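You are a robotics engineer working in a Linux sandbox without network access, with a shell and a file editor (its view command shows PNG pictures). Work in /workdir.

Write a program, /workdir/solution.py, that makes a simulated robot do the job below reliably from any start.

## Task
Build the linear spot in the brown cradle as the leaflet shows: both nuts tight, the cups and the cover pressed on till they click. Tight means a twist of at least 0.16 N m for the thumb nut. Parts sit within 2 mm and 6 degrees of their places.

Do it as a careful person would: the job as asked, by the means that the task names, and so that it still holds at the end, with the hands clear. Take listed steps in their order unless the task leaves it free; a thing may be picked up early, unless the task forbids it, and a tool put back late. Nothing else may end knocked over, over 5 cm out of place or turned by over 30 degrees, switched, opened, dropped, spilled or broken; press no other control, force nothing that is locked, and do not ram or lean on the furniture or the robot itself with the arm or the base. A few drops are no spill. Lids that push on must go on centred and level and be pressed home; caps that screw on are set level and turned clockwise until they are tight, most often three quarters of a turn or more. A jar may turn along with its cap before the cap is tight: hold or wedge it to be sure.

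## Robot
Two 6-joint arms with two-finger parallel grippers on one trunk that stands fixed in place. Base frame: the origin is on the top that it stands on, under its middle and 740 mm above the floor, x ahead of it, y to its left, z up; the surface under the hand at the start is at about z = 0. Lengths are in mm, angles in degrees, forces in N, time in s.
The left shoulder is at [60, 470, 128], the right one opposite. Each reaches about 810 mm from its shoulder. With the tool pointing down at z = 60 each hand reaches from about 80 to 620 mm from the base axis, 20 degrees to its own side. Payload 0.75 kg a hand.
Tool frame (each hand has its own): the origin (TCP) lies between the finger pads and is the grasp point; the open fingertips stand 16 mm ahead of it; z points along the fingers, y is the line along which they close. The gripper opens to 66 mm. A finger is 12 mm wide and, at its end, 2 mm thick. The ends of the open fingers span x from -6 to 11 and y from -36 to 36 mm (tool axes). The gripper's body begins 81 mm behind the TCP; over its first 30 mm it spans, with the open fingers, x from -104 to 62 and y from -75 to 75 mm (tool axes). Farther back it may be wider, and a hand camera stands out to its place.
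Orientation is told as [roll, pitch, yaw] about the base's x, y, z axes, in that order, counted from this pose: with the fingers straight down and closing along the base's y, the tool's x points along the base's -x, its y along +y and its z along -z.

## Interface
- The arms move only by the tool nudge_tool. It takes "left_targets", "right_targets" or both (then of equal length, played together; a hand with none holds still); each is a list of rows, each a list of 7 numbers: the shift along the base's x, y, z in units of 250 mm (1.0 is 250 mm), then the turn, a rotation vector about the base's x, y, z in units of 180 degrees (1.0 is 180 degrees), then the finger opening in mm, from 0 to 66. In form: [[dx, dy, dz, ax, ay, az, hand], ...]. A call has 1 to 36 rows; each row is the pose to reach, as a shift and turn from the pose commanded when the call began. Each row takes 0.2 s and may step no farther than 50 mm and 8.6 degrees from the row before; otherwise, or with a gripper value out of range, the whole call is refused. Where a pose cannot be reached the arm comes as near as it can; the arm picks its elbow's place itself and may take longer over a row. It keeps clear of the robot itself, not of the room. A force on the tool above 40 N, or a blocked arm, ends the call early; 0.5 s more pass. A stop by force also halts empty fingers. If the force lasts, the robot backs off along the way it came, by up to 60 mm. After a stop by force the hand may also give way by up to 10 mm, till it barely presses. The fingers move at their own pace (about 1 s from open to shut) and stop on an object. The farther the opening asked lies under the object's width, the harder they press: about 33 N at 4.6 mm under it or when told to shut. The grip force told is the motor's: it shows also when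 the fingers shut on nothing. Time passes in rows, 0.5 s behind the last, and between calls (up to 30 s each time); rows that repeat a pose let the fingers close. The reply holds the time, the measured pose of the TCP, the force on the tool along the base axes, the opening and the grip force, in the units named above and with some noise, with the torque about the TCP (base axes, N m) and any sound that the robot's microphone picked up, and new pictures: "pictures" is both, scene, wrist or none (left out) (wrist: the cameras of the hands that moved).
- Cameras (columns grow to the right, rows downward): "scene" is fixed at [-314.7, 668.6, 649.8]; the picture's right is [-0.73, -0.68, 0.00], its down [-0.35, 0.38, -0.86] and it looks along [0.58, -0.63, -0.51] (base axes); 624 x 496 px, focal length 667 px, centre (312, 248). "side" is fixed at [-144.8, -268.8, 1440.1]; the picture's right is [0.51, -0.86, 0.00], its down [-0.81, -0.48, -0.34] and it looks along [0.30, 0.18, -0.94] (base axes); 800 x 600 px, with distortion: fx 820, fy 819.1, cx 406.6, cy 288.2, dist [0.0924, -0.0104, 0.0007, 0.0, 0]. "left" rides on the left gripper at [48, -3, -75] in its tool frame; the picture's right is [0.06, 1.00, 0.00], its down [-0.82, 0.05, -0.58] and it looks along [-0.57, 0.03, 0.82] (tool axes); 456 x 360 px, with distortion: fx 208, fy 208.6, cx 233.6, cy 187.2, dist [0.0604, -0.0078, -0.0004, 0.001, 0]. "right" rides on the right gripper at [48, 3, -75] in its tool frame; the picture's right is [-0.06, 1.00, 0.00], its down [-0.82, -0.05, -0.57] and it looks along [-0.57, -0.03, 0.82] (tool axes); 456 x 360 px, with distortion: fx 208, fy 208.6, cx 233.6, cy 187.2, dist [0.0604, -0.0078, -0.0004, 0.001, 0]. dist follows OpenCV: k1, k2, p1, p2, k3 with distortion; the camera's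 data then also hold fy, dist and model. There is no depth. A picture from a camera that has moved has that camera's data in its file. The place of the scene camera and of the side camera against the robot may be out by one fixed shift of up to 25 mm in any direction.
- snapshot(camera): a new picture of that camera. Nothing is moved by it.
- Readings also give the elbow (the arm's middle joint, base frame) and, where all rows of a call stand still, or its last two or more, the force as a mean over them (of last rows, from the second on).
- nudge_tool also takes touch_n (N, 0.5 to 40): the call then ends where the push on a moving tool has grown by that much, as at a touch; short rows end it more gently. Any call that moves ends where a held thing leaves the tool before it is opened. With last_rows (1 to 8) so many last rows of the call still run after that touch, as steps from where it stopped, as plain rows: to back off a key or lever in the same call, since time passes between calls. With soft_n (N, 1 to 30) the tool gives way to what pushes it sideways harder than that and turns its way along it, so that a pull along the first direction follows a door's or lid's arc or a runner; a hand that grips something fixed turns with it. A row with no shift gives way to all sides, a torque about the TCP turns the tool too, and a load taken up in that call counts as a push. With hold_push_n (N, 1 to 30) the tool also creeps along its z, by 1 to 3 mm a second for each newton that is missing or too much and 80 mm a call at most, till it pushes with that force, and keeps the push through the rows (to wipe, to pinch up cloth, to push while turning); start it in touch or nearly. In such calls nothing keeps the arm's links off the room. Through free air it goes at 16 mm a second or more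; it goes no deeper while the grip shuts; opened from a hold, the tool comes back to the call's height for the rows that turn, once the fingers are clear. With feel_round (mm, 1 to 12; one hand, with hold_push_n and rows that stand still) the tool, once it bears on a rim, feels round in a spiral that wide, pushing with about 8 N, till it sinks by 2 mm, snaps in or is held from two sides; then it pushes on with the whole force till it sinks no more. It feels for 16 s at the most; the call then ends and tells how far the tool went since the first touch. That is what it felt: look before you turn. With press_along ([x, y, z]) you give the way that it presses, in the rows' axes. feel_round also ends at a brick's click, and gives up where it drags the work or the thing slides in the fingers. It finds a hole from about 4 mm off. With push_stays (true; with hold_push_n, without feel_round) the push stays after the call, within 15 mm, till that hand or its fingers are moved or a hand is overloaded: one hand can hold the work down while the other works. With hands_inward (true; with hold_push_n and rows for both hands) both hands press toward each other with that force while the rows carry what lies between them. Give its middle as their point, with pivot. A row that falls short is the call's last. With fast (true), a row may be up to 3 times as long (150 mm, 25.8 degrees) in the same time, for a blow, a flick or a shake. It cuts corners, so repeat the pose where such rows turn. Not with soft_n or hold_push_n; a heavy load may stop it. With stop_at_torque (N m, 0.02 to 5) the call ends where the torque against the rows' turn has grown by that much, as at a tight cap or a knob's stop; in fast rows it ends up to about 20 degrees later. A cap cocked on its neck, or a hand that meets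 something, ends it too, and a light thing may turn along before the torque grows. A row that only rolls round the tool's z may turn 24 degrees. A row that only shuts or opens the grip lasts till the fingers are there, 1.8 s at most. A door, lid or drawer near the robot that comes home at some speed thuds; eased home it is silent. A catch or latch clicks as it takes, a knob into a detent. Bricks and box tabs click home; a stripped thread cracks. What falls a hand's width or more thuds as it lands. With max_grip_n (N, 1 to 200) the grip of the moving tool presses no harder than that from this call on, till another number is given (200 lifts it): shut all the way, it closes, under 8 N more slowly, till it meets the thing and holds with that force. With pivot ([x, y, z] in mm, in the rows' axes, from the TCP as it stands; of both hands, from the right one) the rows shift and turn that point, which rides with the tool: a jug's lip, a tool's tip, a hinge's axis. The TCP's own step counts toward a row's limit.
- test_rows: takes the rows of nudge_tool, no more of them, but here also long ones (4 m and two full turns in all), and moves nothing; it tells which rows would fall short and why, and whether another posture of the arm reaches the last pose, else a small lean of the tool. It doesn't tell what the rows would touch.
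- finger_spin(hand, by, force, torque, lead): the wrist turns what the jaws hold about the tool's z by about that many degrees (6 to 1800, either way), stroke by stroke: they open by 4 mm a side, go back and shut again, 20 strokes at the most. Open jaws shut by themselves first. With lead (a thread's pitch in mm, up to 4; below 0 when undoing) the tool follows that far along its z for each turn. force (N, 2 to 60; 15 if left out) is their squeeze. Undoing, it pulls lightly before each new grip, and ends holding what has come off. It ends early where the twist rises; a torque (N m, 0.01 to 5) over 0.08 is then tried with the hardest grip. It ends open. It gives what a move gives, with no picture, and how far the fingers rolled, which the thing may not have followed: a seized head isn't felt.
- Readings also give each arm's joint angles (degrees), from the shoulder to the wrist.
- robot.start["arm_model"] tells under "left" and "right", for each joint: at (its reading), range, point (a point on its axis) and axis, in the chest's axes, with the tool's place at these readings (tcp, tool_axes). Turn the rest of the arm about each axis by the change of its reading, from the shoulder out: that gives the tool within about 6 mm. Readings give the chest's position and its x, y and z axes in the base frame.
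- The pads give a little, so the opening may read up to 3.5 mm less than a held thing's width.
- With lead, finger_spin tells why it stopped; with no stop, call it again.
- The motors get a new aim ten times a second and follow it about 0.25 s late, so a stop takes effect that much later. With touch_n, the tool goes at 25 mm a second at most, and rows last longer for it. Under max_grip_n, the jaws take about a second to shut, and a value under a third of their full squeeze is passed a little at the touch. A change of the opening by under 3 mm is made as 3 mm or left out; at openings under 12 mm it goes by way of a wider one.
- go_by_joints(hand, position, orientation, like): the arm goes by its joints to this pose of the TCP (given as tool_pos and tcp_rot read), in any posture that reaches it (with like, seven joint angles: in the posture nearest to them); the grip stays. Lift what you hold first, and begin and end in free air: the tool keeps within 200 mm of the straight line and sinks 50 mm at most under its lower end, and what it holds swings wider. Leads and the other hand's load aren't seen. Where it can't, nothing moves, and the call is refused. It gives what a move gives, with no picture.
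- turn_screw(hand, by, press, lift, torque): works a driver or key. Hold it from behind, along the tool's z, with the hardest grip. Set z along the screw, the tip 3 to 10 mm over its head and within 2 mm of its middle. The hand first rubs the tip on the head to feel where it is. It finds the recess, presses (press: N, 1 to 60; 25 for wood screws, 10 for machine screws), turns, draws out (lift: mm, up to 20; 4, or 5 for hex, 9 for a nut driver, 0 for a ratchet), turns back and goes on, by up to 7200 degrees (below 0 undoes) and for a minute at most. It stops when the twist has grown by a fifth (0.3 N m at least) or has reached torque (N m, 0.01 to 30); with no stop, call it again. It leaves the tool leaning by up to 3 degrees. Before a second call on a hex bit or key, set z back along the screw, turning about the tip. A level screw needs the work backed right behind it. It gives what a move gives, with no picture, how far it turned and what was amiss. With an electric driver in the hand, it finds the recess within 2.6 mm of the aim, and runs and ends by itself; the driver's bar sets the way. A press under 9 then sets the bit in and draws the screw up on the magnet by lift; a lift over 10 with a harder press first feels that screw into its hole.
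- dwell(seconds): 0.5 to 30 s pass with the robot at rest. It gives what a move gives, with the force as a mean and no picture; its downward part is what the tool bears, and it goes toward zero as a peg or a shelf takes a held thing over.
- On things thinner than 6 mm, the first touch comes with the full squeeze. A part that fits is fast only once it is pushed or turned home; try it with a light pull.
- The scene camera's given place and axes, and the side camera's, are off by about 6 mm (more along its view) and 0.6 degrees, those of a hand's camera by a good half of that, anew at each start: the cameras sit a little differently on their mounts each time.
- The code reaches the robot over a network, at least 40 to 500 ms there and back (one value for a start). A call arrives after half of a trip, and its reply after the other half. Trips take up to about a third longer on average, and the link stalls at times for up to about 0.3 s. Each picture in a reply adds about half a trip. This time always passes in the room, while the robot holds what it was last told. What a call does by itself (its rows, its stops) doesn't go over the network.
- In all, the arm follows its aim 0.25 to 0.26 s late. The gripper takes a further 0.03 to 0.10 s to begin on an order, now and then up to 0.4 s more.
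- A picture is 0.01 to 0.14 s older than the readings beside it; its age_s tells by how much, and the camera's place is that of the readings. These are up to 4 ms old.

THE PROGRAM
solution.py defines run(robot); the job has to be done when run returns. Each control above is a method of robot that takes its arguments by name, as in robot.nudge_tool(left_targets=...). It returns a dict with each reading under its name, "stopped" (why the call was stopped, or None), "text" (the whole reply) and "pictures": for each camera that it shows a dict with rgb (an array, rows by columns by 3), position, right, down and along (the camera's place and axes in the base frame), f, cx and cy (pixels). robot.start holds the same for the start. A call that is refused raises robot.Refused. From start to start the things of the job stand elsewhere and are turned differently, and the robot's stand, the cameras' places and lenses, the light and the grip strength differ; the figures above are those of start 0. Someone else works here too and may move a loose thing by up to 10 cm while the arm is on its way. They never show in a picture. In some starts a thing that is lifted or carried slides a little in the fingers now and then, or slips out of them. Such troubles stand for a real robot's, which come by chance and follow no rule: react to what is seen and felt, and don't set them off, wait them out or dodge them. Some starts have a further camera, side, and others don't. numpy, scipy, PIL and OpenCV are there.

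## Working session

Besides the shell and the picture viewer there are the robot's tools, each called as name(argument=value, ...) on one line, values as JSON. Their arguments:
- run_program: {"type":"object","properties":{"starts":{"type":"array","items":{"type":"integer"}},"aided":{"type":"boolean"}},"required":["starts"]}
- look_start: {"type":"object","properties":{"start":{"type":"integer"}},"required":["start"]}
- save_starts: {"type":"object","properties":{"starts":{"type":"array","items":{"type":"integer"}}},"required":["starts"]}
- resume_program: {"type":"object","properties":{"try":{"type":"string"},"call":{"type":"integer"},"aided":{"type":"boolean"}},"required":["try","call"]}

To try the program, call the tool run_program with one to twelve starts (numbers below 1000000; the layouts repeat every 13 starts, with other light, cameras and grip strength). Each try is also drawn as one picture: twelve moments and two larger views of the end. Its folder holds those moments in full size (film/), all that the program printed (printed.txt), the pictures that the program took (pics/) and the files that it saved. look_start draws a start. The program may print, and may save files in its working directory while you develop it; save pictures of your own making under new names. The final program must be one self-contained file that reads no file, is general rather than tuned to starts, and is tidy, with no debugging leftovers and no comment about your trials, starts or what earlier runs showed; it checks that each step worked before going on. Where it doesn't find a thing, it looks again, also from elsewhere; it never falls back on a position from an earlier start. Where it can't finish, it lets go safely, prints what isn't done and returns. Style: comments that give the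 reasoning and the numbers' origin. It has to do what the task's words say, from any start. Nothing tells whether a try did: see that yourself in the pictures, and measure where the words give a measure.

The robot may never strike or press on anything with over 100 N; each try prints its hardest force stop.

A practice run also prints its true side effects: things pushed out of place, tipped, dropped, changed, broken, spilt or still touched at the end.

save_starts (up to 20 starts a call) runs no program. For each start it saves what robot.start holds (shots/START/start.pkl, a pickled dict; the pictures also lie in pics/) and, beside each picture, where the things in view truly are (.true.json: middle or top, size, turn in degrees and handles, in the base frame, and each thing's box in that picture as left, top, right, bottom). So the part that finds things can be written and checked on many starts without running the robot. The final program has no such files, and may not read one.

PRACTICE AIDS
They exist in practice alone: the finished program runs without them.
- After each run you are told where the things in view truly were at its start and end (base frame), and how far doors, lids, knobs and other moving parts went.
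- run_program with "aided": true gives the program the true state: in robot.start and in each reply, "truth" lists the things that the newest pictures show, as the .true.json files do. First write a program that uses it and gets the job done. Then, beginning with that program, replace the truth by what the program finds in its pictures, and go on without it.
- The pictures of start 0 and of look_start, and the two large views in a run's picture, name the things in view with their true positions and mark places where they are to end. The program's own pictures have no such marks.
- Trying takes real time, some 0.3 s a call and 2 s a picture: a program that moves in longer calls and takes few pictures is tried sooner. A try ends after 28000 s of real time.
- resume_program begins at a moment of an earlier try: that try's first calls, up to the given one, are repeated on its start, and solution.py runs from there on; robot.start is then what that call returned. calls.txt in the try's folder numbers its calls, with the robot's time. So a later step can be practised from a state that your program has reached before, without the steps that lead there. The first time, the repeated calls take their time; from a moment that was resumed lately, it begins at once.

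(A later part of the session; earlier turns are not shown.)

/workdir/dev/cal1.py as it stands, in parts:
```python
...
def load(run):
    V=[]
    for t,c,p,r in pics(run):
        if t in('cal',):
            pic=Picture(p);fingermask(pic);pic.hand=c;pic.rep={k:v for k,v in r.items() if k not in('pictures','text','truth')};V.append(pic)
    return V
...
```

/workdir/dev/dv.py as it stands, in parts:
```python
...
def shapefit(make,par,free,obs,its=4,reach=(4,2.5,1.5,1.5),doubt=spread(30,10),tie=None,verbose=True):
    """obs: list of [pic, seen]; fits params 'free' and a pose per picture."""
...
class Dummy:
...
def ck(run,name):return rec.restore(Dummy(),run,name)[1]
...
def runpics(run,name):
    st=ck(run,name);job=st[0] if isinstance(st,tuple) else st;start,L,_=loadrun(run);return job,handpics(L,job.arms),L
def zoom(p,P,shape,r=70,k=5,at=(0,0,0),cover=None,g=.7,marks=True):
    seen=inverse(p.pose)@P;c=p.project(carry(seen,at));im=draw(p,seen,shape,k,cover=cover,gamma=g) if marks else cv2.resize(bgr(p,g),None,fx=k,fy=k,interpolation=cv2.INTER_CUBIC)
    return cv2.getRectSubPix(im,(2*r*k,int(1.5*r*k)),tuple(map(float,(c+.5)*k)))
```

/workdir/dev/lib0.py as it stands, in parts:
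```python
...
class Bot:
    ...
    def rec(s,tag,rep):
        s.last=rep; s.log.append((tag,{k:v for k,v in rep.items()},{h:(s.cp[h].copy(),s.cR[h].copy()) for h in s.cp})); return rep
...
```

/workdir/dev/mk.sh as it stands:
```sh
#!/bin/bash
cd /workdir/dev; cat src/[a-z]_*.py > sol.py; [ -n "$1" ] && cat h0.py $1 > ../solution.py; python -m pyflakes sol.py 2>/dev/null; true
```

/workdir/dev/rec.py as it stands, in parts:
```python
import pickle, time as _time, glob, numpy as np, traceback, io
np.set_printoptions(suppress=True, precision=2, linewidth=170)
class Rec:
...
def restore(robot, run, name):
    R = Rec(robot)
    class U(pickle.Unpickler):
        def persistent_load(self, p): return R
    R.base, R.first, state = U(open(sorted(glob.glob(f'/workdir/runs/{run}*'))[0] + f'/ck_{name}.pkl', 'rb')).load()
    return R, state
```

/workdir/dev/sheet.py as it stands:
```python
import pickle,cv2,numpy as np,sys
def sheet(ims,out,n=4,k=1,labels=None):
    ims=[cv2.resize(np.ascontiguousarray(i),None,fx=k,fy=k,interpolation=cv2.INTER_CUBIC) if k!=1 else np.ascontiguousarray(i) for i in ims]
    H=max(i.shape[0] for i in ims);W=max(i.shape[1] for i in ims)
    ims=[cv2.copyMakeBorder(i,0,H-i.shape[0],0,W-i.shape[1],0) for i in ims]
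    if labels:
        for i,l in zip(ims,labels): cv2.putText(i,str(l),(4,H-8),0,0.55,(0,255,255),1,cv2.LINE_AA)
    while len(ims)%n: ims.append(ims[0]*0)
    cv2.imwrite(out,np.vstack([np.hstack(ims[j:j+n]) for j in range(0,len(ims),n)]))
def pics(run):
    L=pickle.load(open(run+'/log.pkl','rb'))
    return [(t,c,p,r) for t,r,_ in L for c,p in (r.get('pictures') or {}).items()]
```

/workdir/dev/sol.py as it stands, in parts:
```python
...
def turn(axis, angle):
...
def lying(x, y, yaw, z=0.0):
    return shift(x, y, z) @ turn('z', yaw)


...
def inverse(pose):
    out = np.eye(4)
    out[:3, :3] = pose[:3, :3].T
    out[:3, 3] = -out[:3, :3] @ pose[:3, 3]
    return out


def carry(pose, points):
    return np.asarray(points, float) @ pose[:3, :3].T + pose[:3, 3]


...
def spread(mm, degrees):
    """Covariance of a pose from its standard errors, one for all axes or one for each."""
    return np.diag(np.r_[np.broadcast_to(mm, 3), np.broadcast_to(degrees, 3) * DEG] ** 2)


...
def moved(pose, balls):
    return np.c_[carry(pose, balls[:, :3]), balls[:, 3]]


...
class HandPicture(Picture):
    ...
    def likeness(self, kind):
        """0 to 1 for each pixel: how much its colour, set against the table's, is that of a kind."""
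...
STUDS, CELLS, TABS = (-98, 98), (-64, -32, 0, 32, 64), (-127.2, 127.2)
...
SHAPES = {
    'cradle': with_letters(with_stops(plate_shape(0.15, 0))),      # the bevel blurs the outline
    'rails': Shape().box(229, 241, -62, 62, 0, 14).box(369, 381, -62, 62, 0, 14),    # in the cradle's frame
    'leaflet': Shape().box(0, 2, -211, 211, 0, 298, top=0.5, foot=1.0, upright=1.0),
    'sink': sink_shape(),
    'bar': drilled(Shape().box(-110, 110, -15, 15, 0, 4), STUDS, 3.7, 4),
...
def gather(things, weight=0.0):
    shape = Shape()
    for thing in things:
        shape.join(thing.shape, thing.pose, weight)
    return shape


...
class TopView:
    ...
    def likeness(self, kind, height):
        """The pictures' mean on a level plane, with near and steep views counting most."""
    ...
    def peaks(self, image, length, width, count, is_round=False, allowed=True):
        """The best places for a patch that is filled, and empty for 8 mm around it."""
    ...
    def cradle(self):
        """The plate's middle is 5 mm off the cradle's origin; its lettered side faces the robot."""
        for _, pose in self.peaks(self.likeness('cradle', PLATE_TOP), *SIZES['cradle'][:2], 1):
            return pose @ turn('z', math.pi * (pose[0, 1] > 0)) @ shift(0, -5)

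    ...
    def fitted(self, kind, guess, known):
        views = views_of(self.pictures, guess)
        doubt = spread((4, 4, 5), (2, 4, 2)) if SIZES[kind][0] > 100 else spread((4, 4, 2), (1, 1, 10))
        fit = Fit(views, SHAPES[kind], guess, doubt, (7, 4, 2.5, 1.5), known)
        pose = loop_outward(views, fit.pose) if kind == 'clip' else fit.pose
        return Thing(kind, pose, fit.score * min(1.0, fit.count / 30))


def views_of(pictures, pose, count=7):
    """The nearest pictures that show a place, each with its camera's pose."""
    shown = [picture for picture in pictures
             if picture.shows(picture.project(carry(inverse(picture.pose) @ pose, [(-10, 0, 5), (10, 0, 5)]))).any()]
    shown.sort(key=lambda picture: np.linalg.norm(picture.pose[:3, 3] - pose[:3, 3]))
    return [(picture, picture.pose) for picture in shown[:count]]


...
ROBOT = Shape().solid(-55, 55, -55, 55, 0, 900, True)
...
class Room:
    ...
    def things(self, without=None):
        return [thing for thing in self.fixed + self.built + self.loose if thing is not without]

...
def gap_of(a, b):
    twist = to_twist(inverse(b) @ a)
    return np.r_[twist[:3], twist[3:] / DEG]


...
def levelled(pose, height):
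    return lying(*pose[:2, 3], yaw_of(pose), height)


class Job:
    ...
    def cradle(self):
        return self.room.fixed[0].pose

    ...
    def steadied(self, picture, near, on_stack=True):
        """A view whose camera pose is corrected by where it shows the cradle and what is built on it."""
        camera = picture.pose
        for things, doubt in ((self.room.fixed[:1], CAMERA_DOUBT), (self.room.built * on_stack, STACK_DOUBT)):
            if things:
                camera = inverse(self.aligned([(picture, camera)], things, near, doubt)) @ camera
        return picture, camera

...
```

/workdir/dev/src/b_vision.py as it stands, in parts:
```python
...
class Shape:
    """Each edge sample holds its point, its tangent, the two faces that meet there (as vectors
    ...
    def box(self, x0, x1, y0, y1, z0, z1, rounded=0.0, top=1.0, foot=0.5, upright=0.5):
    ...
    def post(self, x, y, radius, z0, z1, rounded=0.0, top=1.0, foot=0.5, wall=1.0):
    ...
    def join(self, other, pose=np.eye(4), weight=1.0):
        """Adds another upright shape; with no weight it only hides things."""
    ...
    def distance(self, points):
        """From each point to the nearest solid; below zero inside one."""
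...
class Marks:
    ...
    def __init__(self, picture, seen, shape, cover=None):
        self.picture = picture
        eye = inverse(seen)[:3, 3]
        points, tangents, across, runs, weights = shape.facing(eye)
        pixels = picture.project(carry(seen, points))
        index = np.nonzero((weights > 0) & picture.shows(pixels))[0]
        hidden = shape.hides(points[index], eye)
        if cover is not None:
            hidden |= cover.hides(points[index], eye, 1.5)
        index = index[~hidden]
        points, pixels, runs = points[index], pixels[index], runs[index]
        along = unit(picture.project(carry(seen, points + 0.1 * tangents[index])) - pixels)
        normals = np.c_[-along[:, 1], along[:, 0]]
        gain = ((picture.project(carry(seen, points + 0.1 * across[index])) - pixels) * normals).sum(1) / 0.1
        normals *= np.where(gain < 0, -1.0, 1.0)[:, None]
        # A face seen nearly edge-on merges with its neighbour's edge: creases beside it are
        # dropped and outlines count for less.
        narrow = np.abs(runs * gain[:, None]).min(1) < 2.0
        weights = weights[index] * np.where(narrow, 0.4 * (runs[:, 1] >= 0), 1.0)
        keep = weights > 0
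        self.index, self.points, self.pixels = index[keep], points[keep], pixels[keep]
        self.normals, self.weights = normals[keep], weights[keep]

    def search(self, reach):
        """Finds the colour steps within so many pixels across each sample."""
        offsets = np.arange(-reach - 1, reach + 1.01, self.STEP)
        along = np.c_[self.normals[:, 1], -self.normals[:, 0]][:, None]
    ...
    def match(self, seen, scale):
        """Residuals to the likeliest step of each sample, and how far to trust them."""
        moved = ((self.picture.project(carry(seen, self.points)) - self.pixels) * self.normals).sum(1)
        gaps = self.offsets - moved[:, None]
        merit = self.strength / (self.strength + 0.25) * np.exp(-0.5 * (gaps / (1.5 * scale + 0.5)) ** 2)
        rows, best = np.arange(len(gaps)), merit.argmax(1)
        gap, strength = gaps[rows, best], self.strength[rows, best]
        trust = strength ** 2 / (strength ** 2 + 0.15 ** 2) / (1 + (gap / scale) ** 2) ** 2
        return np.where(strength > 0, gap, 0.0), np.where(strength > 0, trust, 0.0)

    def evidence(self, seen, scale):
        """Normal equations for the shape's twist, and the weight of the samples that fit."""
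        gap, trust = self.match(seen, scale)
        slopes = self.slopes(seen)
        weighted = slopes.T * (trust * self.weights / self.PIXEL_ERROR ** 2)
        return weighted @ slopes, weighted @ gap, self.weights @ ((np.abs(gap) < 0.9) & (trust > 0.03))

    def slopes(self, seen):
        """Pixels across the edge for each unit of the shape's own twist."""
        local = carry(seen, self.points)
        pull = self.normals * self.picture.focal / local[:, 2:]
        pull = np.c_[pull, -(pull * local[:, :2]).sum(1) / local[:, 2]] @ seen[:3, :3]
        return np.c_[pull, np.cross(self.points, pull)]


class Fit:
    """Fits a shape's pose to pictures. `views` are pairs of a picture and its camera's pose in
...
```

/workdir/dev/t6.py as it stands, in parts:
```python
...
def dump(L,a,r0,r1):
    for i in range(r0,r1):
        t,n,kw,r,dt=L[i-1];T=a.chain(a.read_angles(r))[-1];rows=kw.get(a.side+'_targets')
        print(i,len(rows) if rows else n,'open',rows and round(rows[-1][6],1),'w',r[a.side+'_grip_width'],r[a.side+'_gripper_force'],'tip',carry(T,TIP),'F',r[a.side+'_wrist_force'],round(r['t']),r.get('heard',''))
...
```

View /workdir/dev/v/a.png

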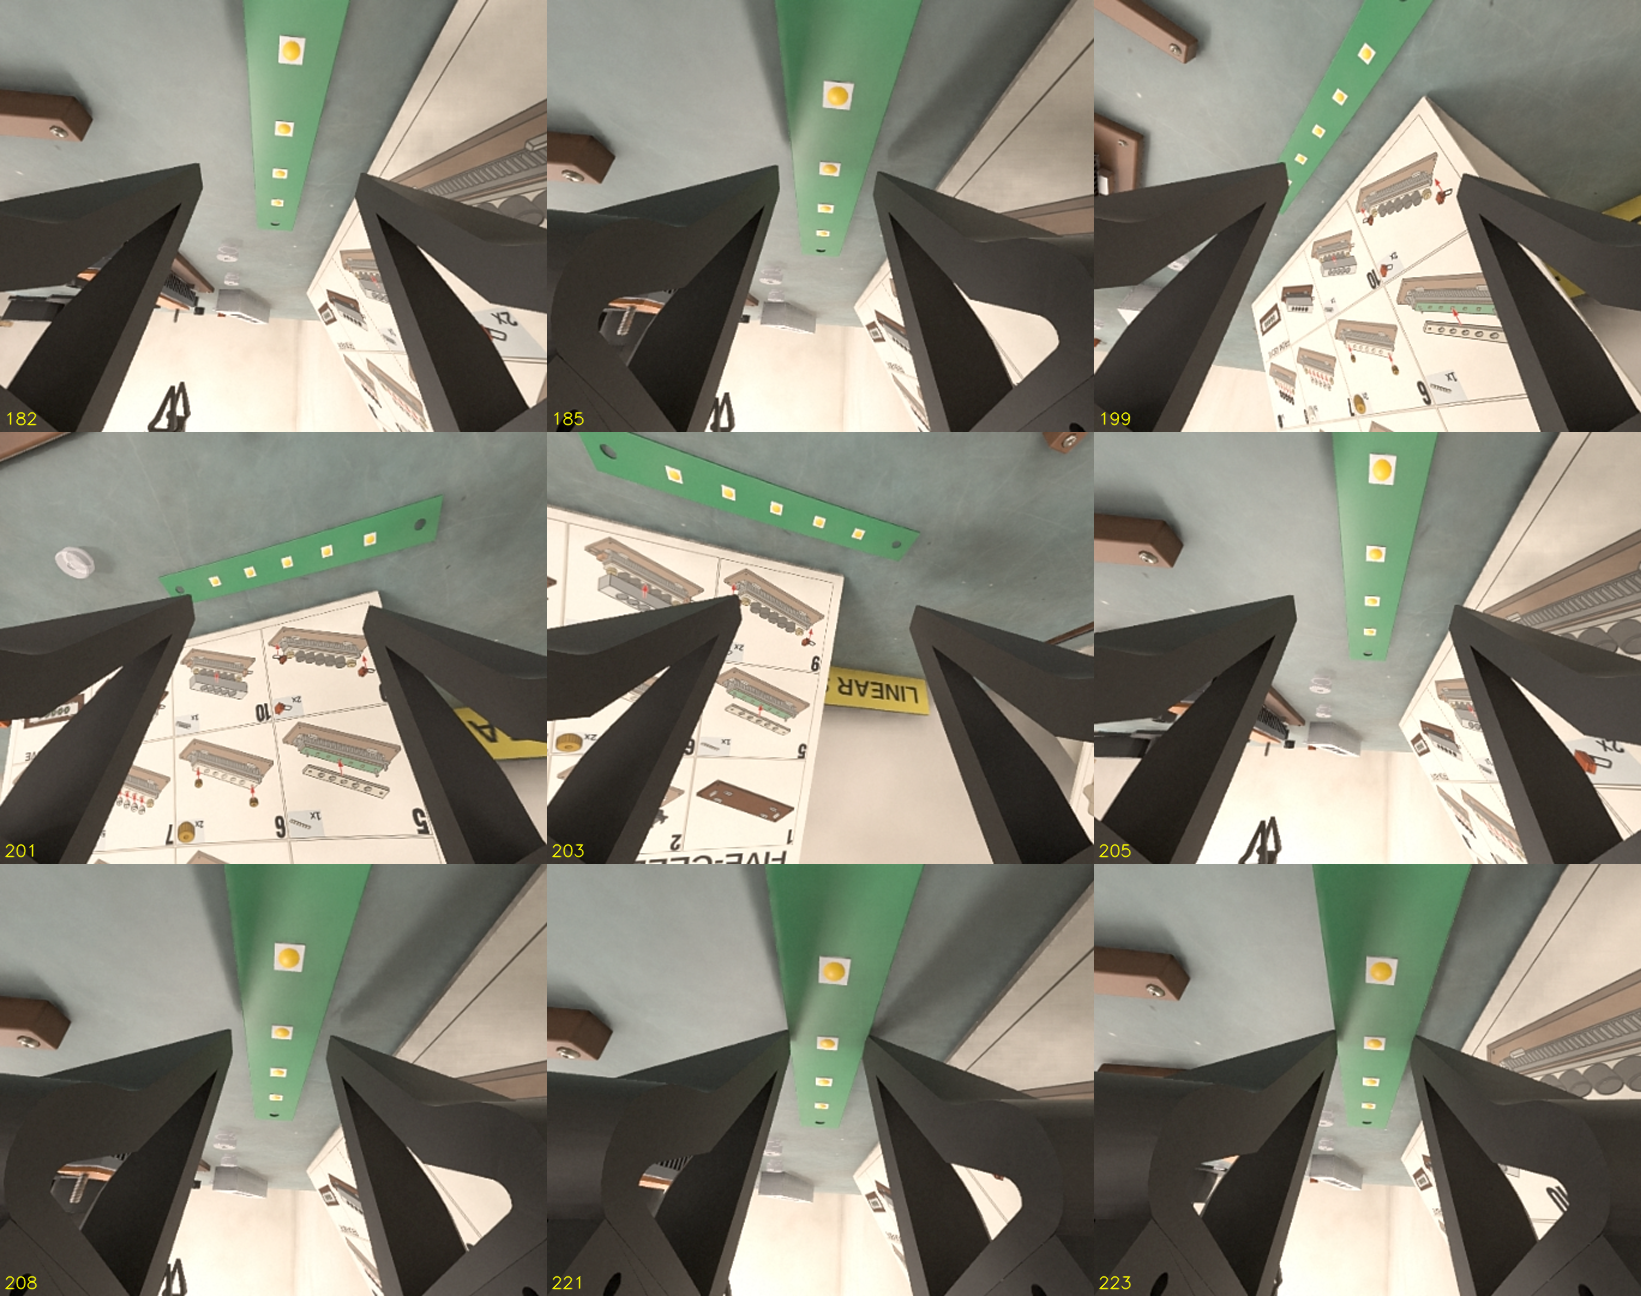

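```bash
cd /workdir/dev; python - <<'E'
p='src/b_vision.py';s=open(p).read()
s=s.replace('''        self.normals, self.weights = normals[keep], weights[keep]
''','''        self.normals, self.weights = normals[keep], weights[keep]
        # Blur and bevels make a whole shape look a little larger or smaller, which would else be
        # taken for distance. The swell counts in standard errors: 0.15 pixels and 0.15 mm.
        self.swell, self.swelling = 0.0, (0.15 + 0.15 * np.abs(gain[keep])) * (runs[keep, 1] >= 0)
''')
s=s.replace('''        gaps = self.offsets - moved[:, None]
''','''        gaps = self.offsets - (moved + self.swell * self.swelling)[:, None]
''')
s=s.replace('''        slopes = self.slopes(seen)
        weighted = slopes.T * (trust * self.weights / self.PIXEL_ERROR ** 2)
        return weighted @ slopes, weighted @ gap, self.weights @ ((np.abs(gap) < 0.9) & (trust > 0.03))
''','''        slopes = np.c_[self.slopes(seen), self.swelling]
        weighted = slopes.T * (trust * self.weights / self.PIXEL_ERROR ** 2)
        info, push = weighted @ slopes, weighted @ gap
        info[6, 6] += 1
        push[6] -= self.swell
        self.swell = np.clip(self.swell + push[6] / info[6, 6], -2.5, 2.5)
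        share = info[:6, 6] / info[6, 6]
        return (info[:6, :6] - np.outer(share, info[6, :6]), push[:6] - share * push[6],
                self.weights @ ((np.abs(gap) < 0.9) & (trust > 0.03)))
''')
open(p,'w').write(s)
E
cat > t7.py <<'E'
from dv import *
def mk(w,h,l,r,hs,t0,t1,tw,th,lz,lw,le):
    shape = Shape().box(-l, l, -w, w, 0, h, foot=0, upright=0.3)
    for stud, angle in zip(STUDS, (0, math.pi)):
        shape.post(stud, 0, r, 30, hs, top=0, foot=0.2)
        end = Shape().box(110, le, -lw, lw, 11.5, lz, top=0.3, foot=0, upright=0)
        shape.join(end.box(t0, t1, -tw, tw, lz, th, top=0.5, foot=0, upright=0.5), turn('z', angle))
    return shape
par=dict(w=17.8,h=29.7,l=113,r=2.5,hs=52.5,t0=126,t1=128.5,tw=5.8,th=29,lz=14.5,lw=11,le=135.2)
sets=[]
for run,c0,c1,calls0,calls1 in (('039_start20','82','210',(84,87),(209,210)),('039_start15','82','132',None,None),('013_start0',None,'sink',None,None)):
    job,V,L=runpics(run,c1);j0=ck(run,c0) if c0 else ck('012_start0','survey')
    n=int(c1) if c1.isdigit() else pickle.load(open(f'../runs/{run}/ck_sink.pkl','rb')) if 0 else None
    if not c1.isdigit():n=rec.restore(Dummy(),run,c1)[0].base
    t=[t for t in j0.room.loose if t.kind=='sink'][0]
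    A=[p for p in V if p.call>82][:2];B=[p for p in V if p.call<=n][-2:]
    S=[p for p in V if p.call<=82]
    sets.append((run,'table',[(p,p.pose) for p in A],views_of(S,t.pose),levelled(t.pose,0)))
    sets.append((run,'cradle',[job.steadied(p,job.cradle[:3,3],False) for p in B],[],job.room.built[0].pose))
pickle.dump(sets,open('sinksets.pkl','wb'))
for w in (17.8,17.5):
  S=mk(**{**par,'w':w})
  for run,name,close,far,P in sets:
    f=Fit(close+far,S,P,spread((2,2,.05),(.05,.05,1)));print(w,run,name,gap_of(f.pose,P),round(f.score,2))
    for v in close:
        g=Fit([v],S,f.pose,spread((1.5, 1.5, 0.5), (0.5, 0.5, 2)));print('     ',v[0].arm.side,gap_of(g.pose,f.pose),round(g.score,2),np.sqrt(np.diag(g.doubt))[:3])
E
python t7.py | grep -v aligned
```

```text
17.8 039_start20 table [-0.1  -0.06  0.05 -0.02  0.02  0.02] 0.78
      left [-1.47  0.09 -0.04  0.02  0.01  0.07] 0.89 [0.84 0.19 0.41]
      left [-2.33 -0.21 -0.3   0.25 -0.21 -0.06] 0.84 [0.9  0.18 0.36]
17.8 039_start20 cradle [0.03 0.07 0.   0.01 0.   0.02] 0.84
      right [-0.1   0.04  0.57  0.9   0.18  0.25] 0.83 [0.13 0.42 0.26]
      left [0.58 0.07 0.1  0.24 0.26 0.01] 0.88 [0.84 0.2  0.41]
17.8 039_start15 table [-0.93  0.26  0.02 -0.   -0.02  0.05] 0.87
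      left [-0.57  0.22 -0.47  0.57  0.02 -0.03] 0.91 [0.92 0.18 0.38]
      left [-1.3   0.04 -0.36  0.43  0.05 -0.01] 0.91 [0.95 0.16 0.31]
17.8 039_start15 cradle [ 0.01  0.06 -0.03  0.03 -0.02 -0.05] 0.93
      right [ 0.1  -0.22  0.39  0.57 -0.11  0.02] 0.9 [0.12 0.35 0.29]
      left [ 1.59  0.01 -0.06 -0.08  0.21 -0.02] 0.98 [0.94 0.17 0.36]
17.8 013_start0 table [-1.7  -0.97 -0.01 -0.01  0.01 -0.03] 0.93
      left [-0.47 -0.22 -0.51 -0.45 -0.03 -0.  ] 0.96 [0.79 0.17 0.4 ]
      left [-1.26 -0.18 -0.49 -0.38 -0.07  0.02] 0.95 [0.81 0.15 0.35]
17.8 013_start0 cradle [-0.1  -0.22 -0.02  0.02  0.01 -0.06] 0.94
      right [ 0.07 -0.06  0.31  0.48 -0.04 -0.05] 0.94 [0.16 0.39 0.32]
      left [ 1.56 -0.01 -0.26 -0.09  0.34  0.02] 0.97 [0.81 0.17 0.37]
17.5 039_start20 table [-0.06 -0.11 -0.02 -0.01  0.01  0.02] 0.79
      left [-1.16  0.14  0.06 -0.01 -0.09  0.07] 0.93 [0.84 0.19 0.4 ]
      left [-1.34 -0.09 -0.17  0.14 -0.06  0.02] 0.85 [0.92 0.17 0.34]
17.5 039_start20 cradle [-0.01 -0.01 -0.03  0.02  0.02  0.06] 0.81
      right [-0.01  0.19  0.58  1.22  0.1   0.12] 0.86 [0.13 0.42 0.26]
      left [ 0.27  0.1   0.27  0.12  0.33 -0.02] 0.87 [0.85 0.2  0.4 ]
17.5 039_start15 table [-0.36  0.22 -0.   -0.   -0.05  0.01] 0.87
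      left [-0.56  0.16 -0.28  0.31 -0.1   0.01] 0.92 [0.93 0.18 0.37]
      left [-1.28 -0.05 -0.23  0.09 -0.07  0.03] 0.94 [0.93 0.15 0.29]
17.5 039_start15 cradle [ 0.    0.09 -0.02  0.03  0.   -0.07] 0.93
      right [ 0.18 -0.17  0.46  1.1  -0.2  -0.03] 0.9 [0.12 0.34 0.29]
      left [ 1.06 -0.01  0.32 -0.05  0.38 -0.01] 0.98 [0.95 0.17 0.35]
17.5 013_start0 table [-1.   -0.97 -0.01 -0.01 -0.   -0.01] 0.95
      left [-0.6  -0.14 -0.42 -0.28 -0.1   0.  ] 0.97 [0.79 0.18 0.39]
      left [-1.36 -0.   -0.55  0.03 -0.08  0.03] 0.94 [0.81 0.15 0.33]
17.5 013_start0 cradle [-0.12 -0.31 -0.03  0.02  0.    0.02] 0.93
      right [ 0.14  0.09  0.39  0.96 -0.1  -0.18] 0.93 [0.16 0.38 0.32]
      left [ 1.03  0.    0.23 -0.18  0.51 -0.05] 0.97 [0.81 0.17 0.36]
```

```bash
cd /workdir/dev; cat > t8.py <<'E'
exec(open('t7.py').read().split('sets=[]')[0])
sets=pickle.load(open('sinksets.pkl','rb'))
par['w']=17.7
for it in range(4):
  S=mk(**par);obs=[]
  for run,name,close,far,P in sets:
    f=Fit(close+far,S,P,spread((2,2,.05),(.05,.05,1)))
    obs+=[[p,inverse(c)@f.pose,spread(.15,.04)] for p,c in close+far[:3]]
  par=shapefit(mk,par,['w','h','l','r','t0','t1','tw','th','lz','lw','le'],obs,reach=(2,1.5))
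S=mk(**par)
for run,name,close,far,P in sets:
    f=Fit(close+far,S,P,spread((2,2,.05),(.05,.05,1)));print(run,name,gap_of(f.pose,P),round(f.score,2))
    for v in close:
        g=Fit([v],S,f.pose,spread((1.5, 1.5, 0.5), (0.5, 0.5, 2)));print('     ',v[0].arm.side,gap_of(g.pose,f.pose),round(g.score,2),np.sqrt(np.diag(g.doubt))[:3])
E
python t8.py
```

```text
rms 0.316 w=17.56(0.02) h=29.46(0.06) l=113.13(0.06) r=2.55(0.03) t0=125.97(0.13) t1=128.52(0.11) tw=5.76(0.10) th=28.66(0.18) lz=14.94(0.19) lw=10.99(0.17) le=135.28(0.22)
rms 0.293 w=17.52(0.02) h=29.41(0.06) l=113.21(0.06) r=2.57(0.03) t0=125.96(0.13) t1=128.55(0.11) tw=5.75(0.10) th=28.55(0.18) lz=14.94(0.18) lw=11.01(0.16) le=135.39(0.22)
rms 0.289 w=17.51(0.02) h=29.40(0.06) l=113.27(0.06) r=2.59(0.03) t0=125.96(0.13) t1=128.57(0.11) tw=5.74(0.10) th=28.50(0.18) lz=14.93(0.18) lw=11.01(0.16) le=135.46(0.22)
rms 0.288 w=17.51(0.02) h=29.40(0.06) l=113.30(0.06) r=2.59(0.03) t0=125.98(0.13) t1=128.59(0.11) tw=5.74(0.10) th=28.48(0.18) lz=14.92(0.18) lw=11.01(0.16) le=135.50(0.22)
039_start20 table [ 0.15 -0.08  0.07 -0.03  0.06  0.02] 0.79
      left [-1.28  0.05  0.11 -0.12 -0.12  0.05] 0.94 [0.84 0.19 0.4 ]
      left [-1.42 -0.19 -0.09 -0.03 -0.07  0.01] 0.87 [0.91 0.16 0.33]
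039_start20 cradle [-0.34  0.05  0.03  0.01  0.    0.04] 0.83
      right [ 0.12 -0.06  0.62  0.76 -0.08 -0.19] 0.82 [0.13 0.4  0.25]
      left [ 0.49  0.04  0.39  0.12  0.36 -0.01] 0.87 [0.85 0.19 0.4 ]
039_start15 table [-0.14  0.21  0.05 -0.01 -0.04  0.  ] 0.89
      left [-0.75  0.1  -0.23  0.18 -0.09  0.01] 0.94 [0.93 0.17 0.36]
      left [-1.43 -0.07 -0.06  0.02 -0.07  0.02] 0.99 [0.93 0.14 0.28]
039_start15 cradle [-0.22  0.07 -0.02  0.03 -0.01 -0.04] 0.91
      right [ 0.17  0.02  0.44  0.93 -0.17 -0.08] 0.88 [0.13 0.35 0.29]
      left [ 1.18  0.    0.48 -0.08  0.38 -0.04] 0.98 [0.95 0.17 0.35]
013_start0 table [-1.14 -0.98 -0.01 -0.   -0.   -0.  ] 0.97
      left [-0.6  -0.08 -0.43 -0.16 -0.11  0.  ] 0.99 [0.79 0.17 0.38]
      left [-1.38  0.04 -0.52  0.12 -0.08  0.03] 0.96 [0.8  0.14 0.32]
013_start0 cradle [-0.31 -0.27 -0.    0.02  0.01 -0.02] 0.92
      right [ 0.14  0.19  0.39  0.8  -0.15 -0.22] 0.93 [0.16 0.38 0.32]
      left [ 1.19 -0.02  0.4  -0.15  0.54 -0.02] 0.97 [0.82 0.16 0.37]
```

```bash
cd /workdir/dev; sed -i 's/np.set_printoptions(suppress=True, precision=2, linewidth=170)/np.set_printoptions(suppress=True, precision=2, linewidth=170, legacy="1.25")/' rec.py; cat > t6.py <<'E'
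from dv import *
job,V,L=runpics('039_start20','82');V=[p for p in V if p.call<=82]
print([(t.kind,t.pose[:2,3]) for t in job.room.loose if t.kind=='lens'])
top=TopView(V);im=top.likeness('lens',15);known=gather([t for t in job.room.things() if t.kind!='lens']).join(ROBOT,weight=0)
for c,P in top.peaks(im,20.6,20.6,16,True):
    t=top.fitted('lens',P,known);print(round(c,2),P[:2,3],round(t.score,2),t.pose[:3,3],round(float(known.distance(carry(P,(0,0,9)))),1))
ims=[]
for xy in ((212,-21),(139,-336)):
    P=lying(*xy,0)
    for p,c in views_of(V,P,5):ims.append(zoom(p,P,SHAPES['lens'],r=30,k=5,at=(0,0,8),marks=False))
sheet(ims,'v/a.png',5,1)
E
python t6.py
```

```text
[('lens', array([211.93, -20.87])), ('lens', array([ 302.7 , -378.18])), ('lens', array([453.68, 212.16])), ('lens', array([277.27, 100.02]))]
0.88 [ 302. -378.] 0.88 [ 302.7  -378.16   -0.67] 69.0
0.82 [452. 212.] 0.84 [453.7  212.14  -0.54] 40.4
0.81 [212. -22.] 0.92 [211.99 -20.85  -0.41] 33.8
0.79 [276. 100.] 0.87 [277.31 100.04  -0.15] 54.2
0.42 [ 420. -298.] 0.0 [ 420. -298.    0.] -8.0
0.41 [ 366. -336.] 0.43 [ 362.77 -338.24   -3.15] -7.6
0.41 [ 202. -578.] 0.05 [ 206.44 -575.96   -0.24] 78.4
0.38 [ 496. -292.] 0.15 [ 491.11 -288.24    0.3 ] 3.2
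0.38 [ 390. -320.] 0.0 [ 390. -320.    0.] -8.0
0.37 [ 476. -262.] 0.0 [ 476. -262.    0.] -8.2
0.36 [ 506. -244.] 0.0 [ 506. -244.    0.] -8.3
0.34 [ 450. -280.] 0.0 [ 450. -280.    0.] -8.1
0.34 [ 402. -348.] 0.16 [ 394.92 -344.86   -0.6 ] -0.4
0.34 [ 564. -212.] 0.23 [ 563.55 -214.2     0.2 ] 9.2
0.33 [ 380. -358.] 0.4 [ 377.62 -355.68   -1.37] -3.9
0.33 [ 740. -300.] 0.16 [ 748.53 -297.28    4.68] 179.3
```

View /workdir/dev/v/a.png

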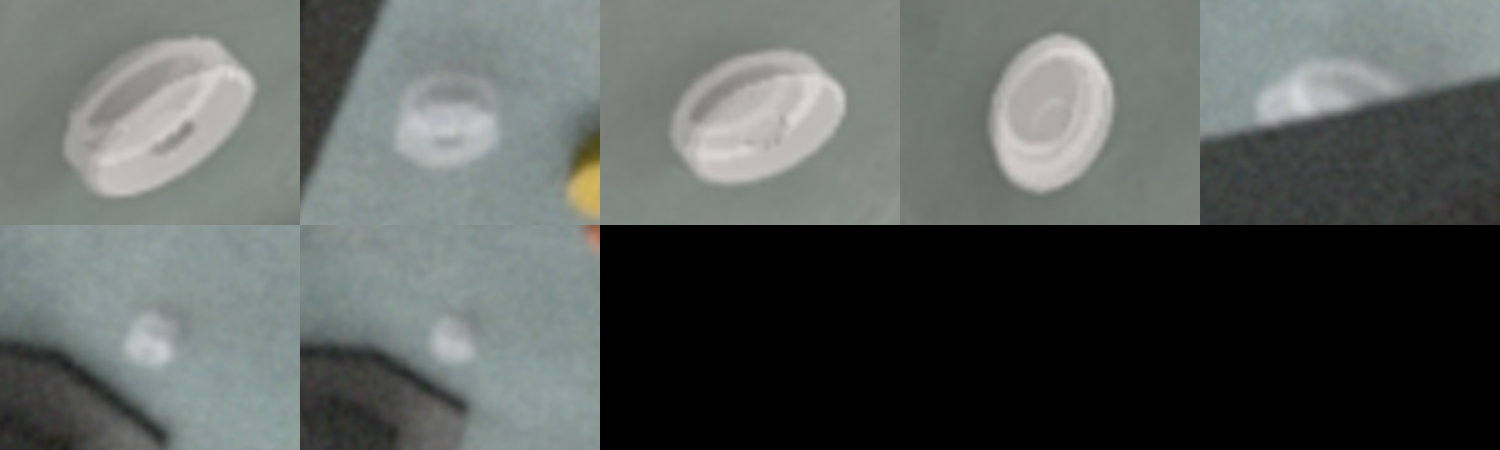

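```bash
cd /workdir; ls; ls dev dev/src; wc -l dev/src/*
```

```text
dev
pics
runs
shots
solution.py
start0
dev:
__pycache__
ba.pkl
ba.py
cal0.pkl
cal1.pkl
cal1.py
cal12.pkl
cal2.pkl
cal2.py
cam.py
cr.pkl
dv.py
e1.py
e2.py
e3.py
e4.py
e5.py
e6.py
e7.py
fitcradle.py
fitfinger.py
h0.py
inv0.pkl
inv1.pkl
inv10.pkl
inv11.pkl
inv2.pkl
inv3.pkl
inv4.pkl
inv5.pkl
inv6.pkl
inv7.pkl
inv8.pkl
inv9.pkl
last.py
lib0.py
mk.sh
o0.txt
o5.txt
old
plot.py
rec.py
round.pkl
sheet.py
sinksets.pkl
sol.py
src
t.py
t2.py
t3.py
t4.py
t5.py
t6.py
t7.py
t8.py
t_top.py
tcal.py
true.pkl
tv.py
v
x1.py
x2.py
x3.py
x4.py
x5.py
x6.py
x7.py
x8.py
x9.py
xl.py
y1.py
y2.py

dev/src:
a_geom.py
b_vision.py
c_arm.py
d_parts.py
e_calib.py
f_motion.py
g_find.py
h_plan.py
i_job.py
   87 dev/src/a_geom.py
  309 dev/src/b_vision.py
  151 dev/src/c_arm.py
  119 dev/src/d_parts.py
   71 dev/src/e_calib.py
  282 dev/src/f_motion.py
  125 dev/src/g_find.py
  192 dev/src/h_plan.py
  521 dev/src/i_job.py
 1857 total
```

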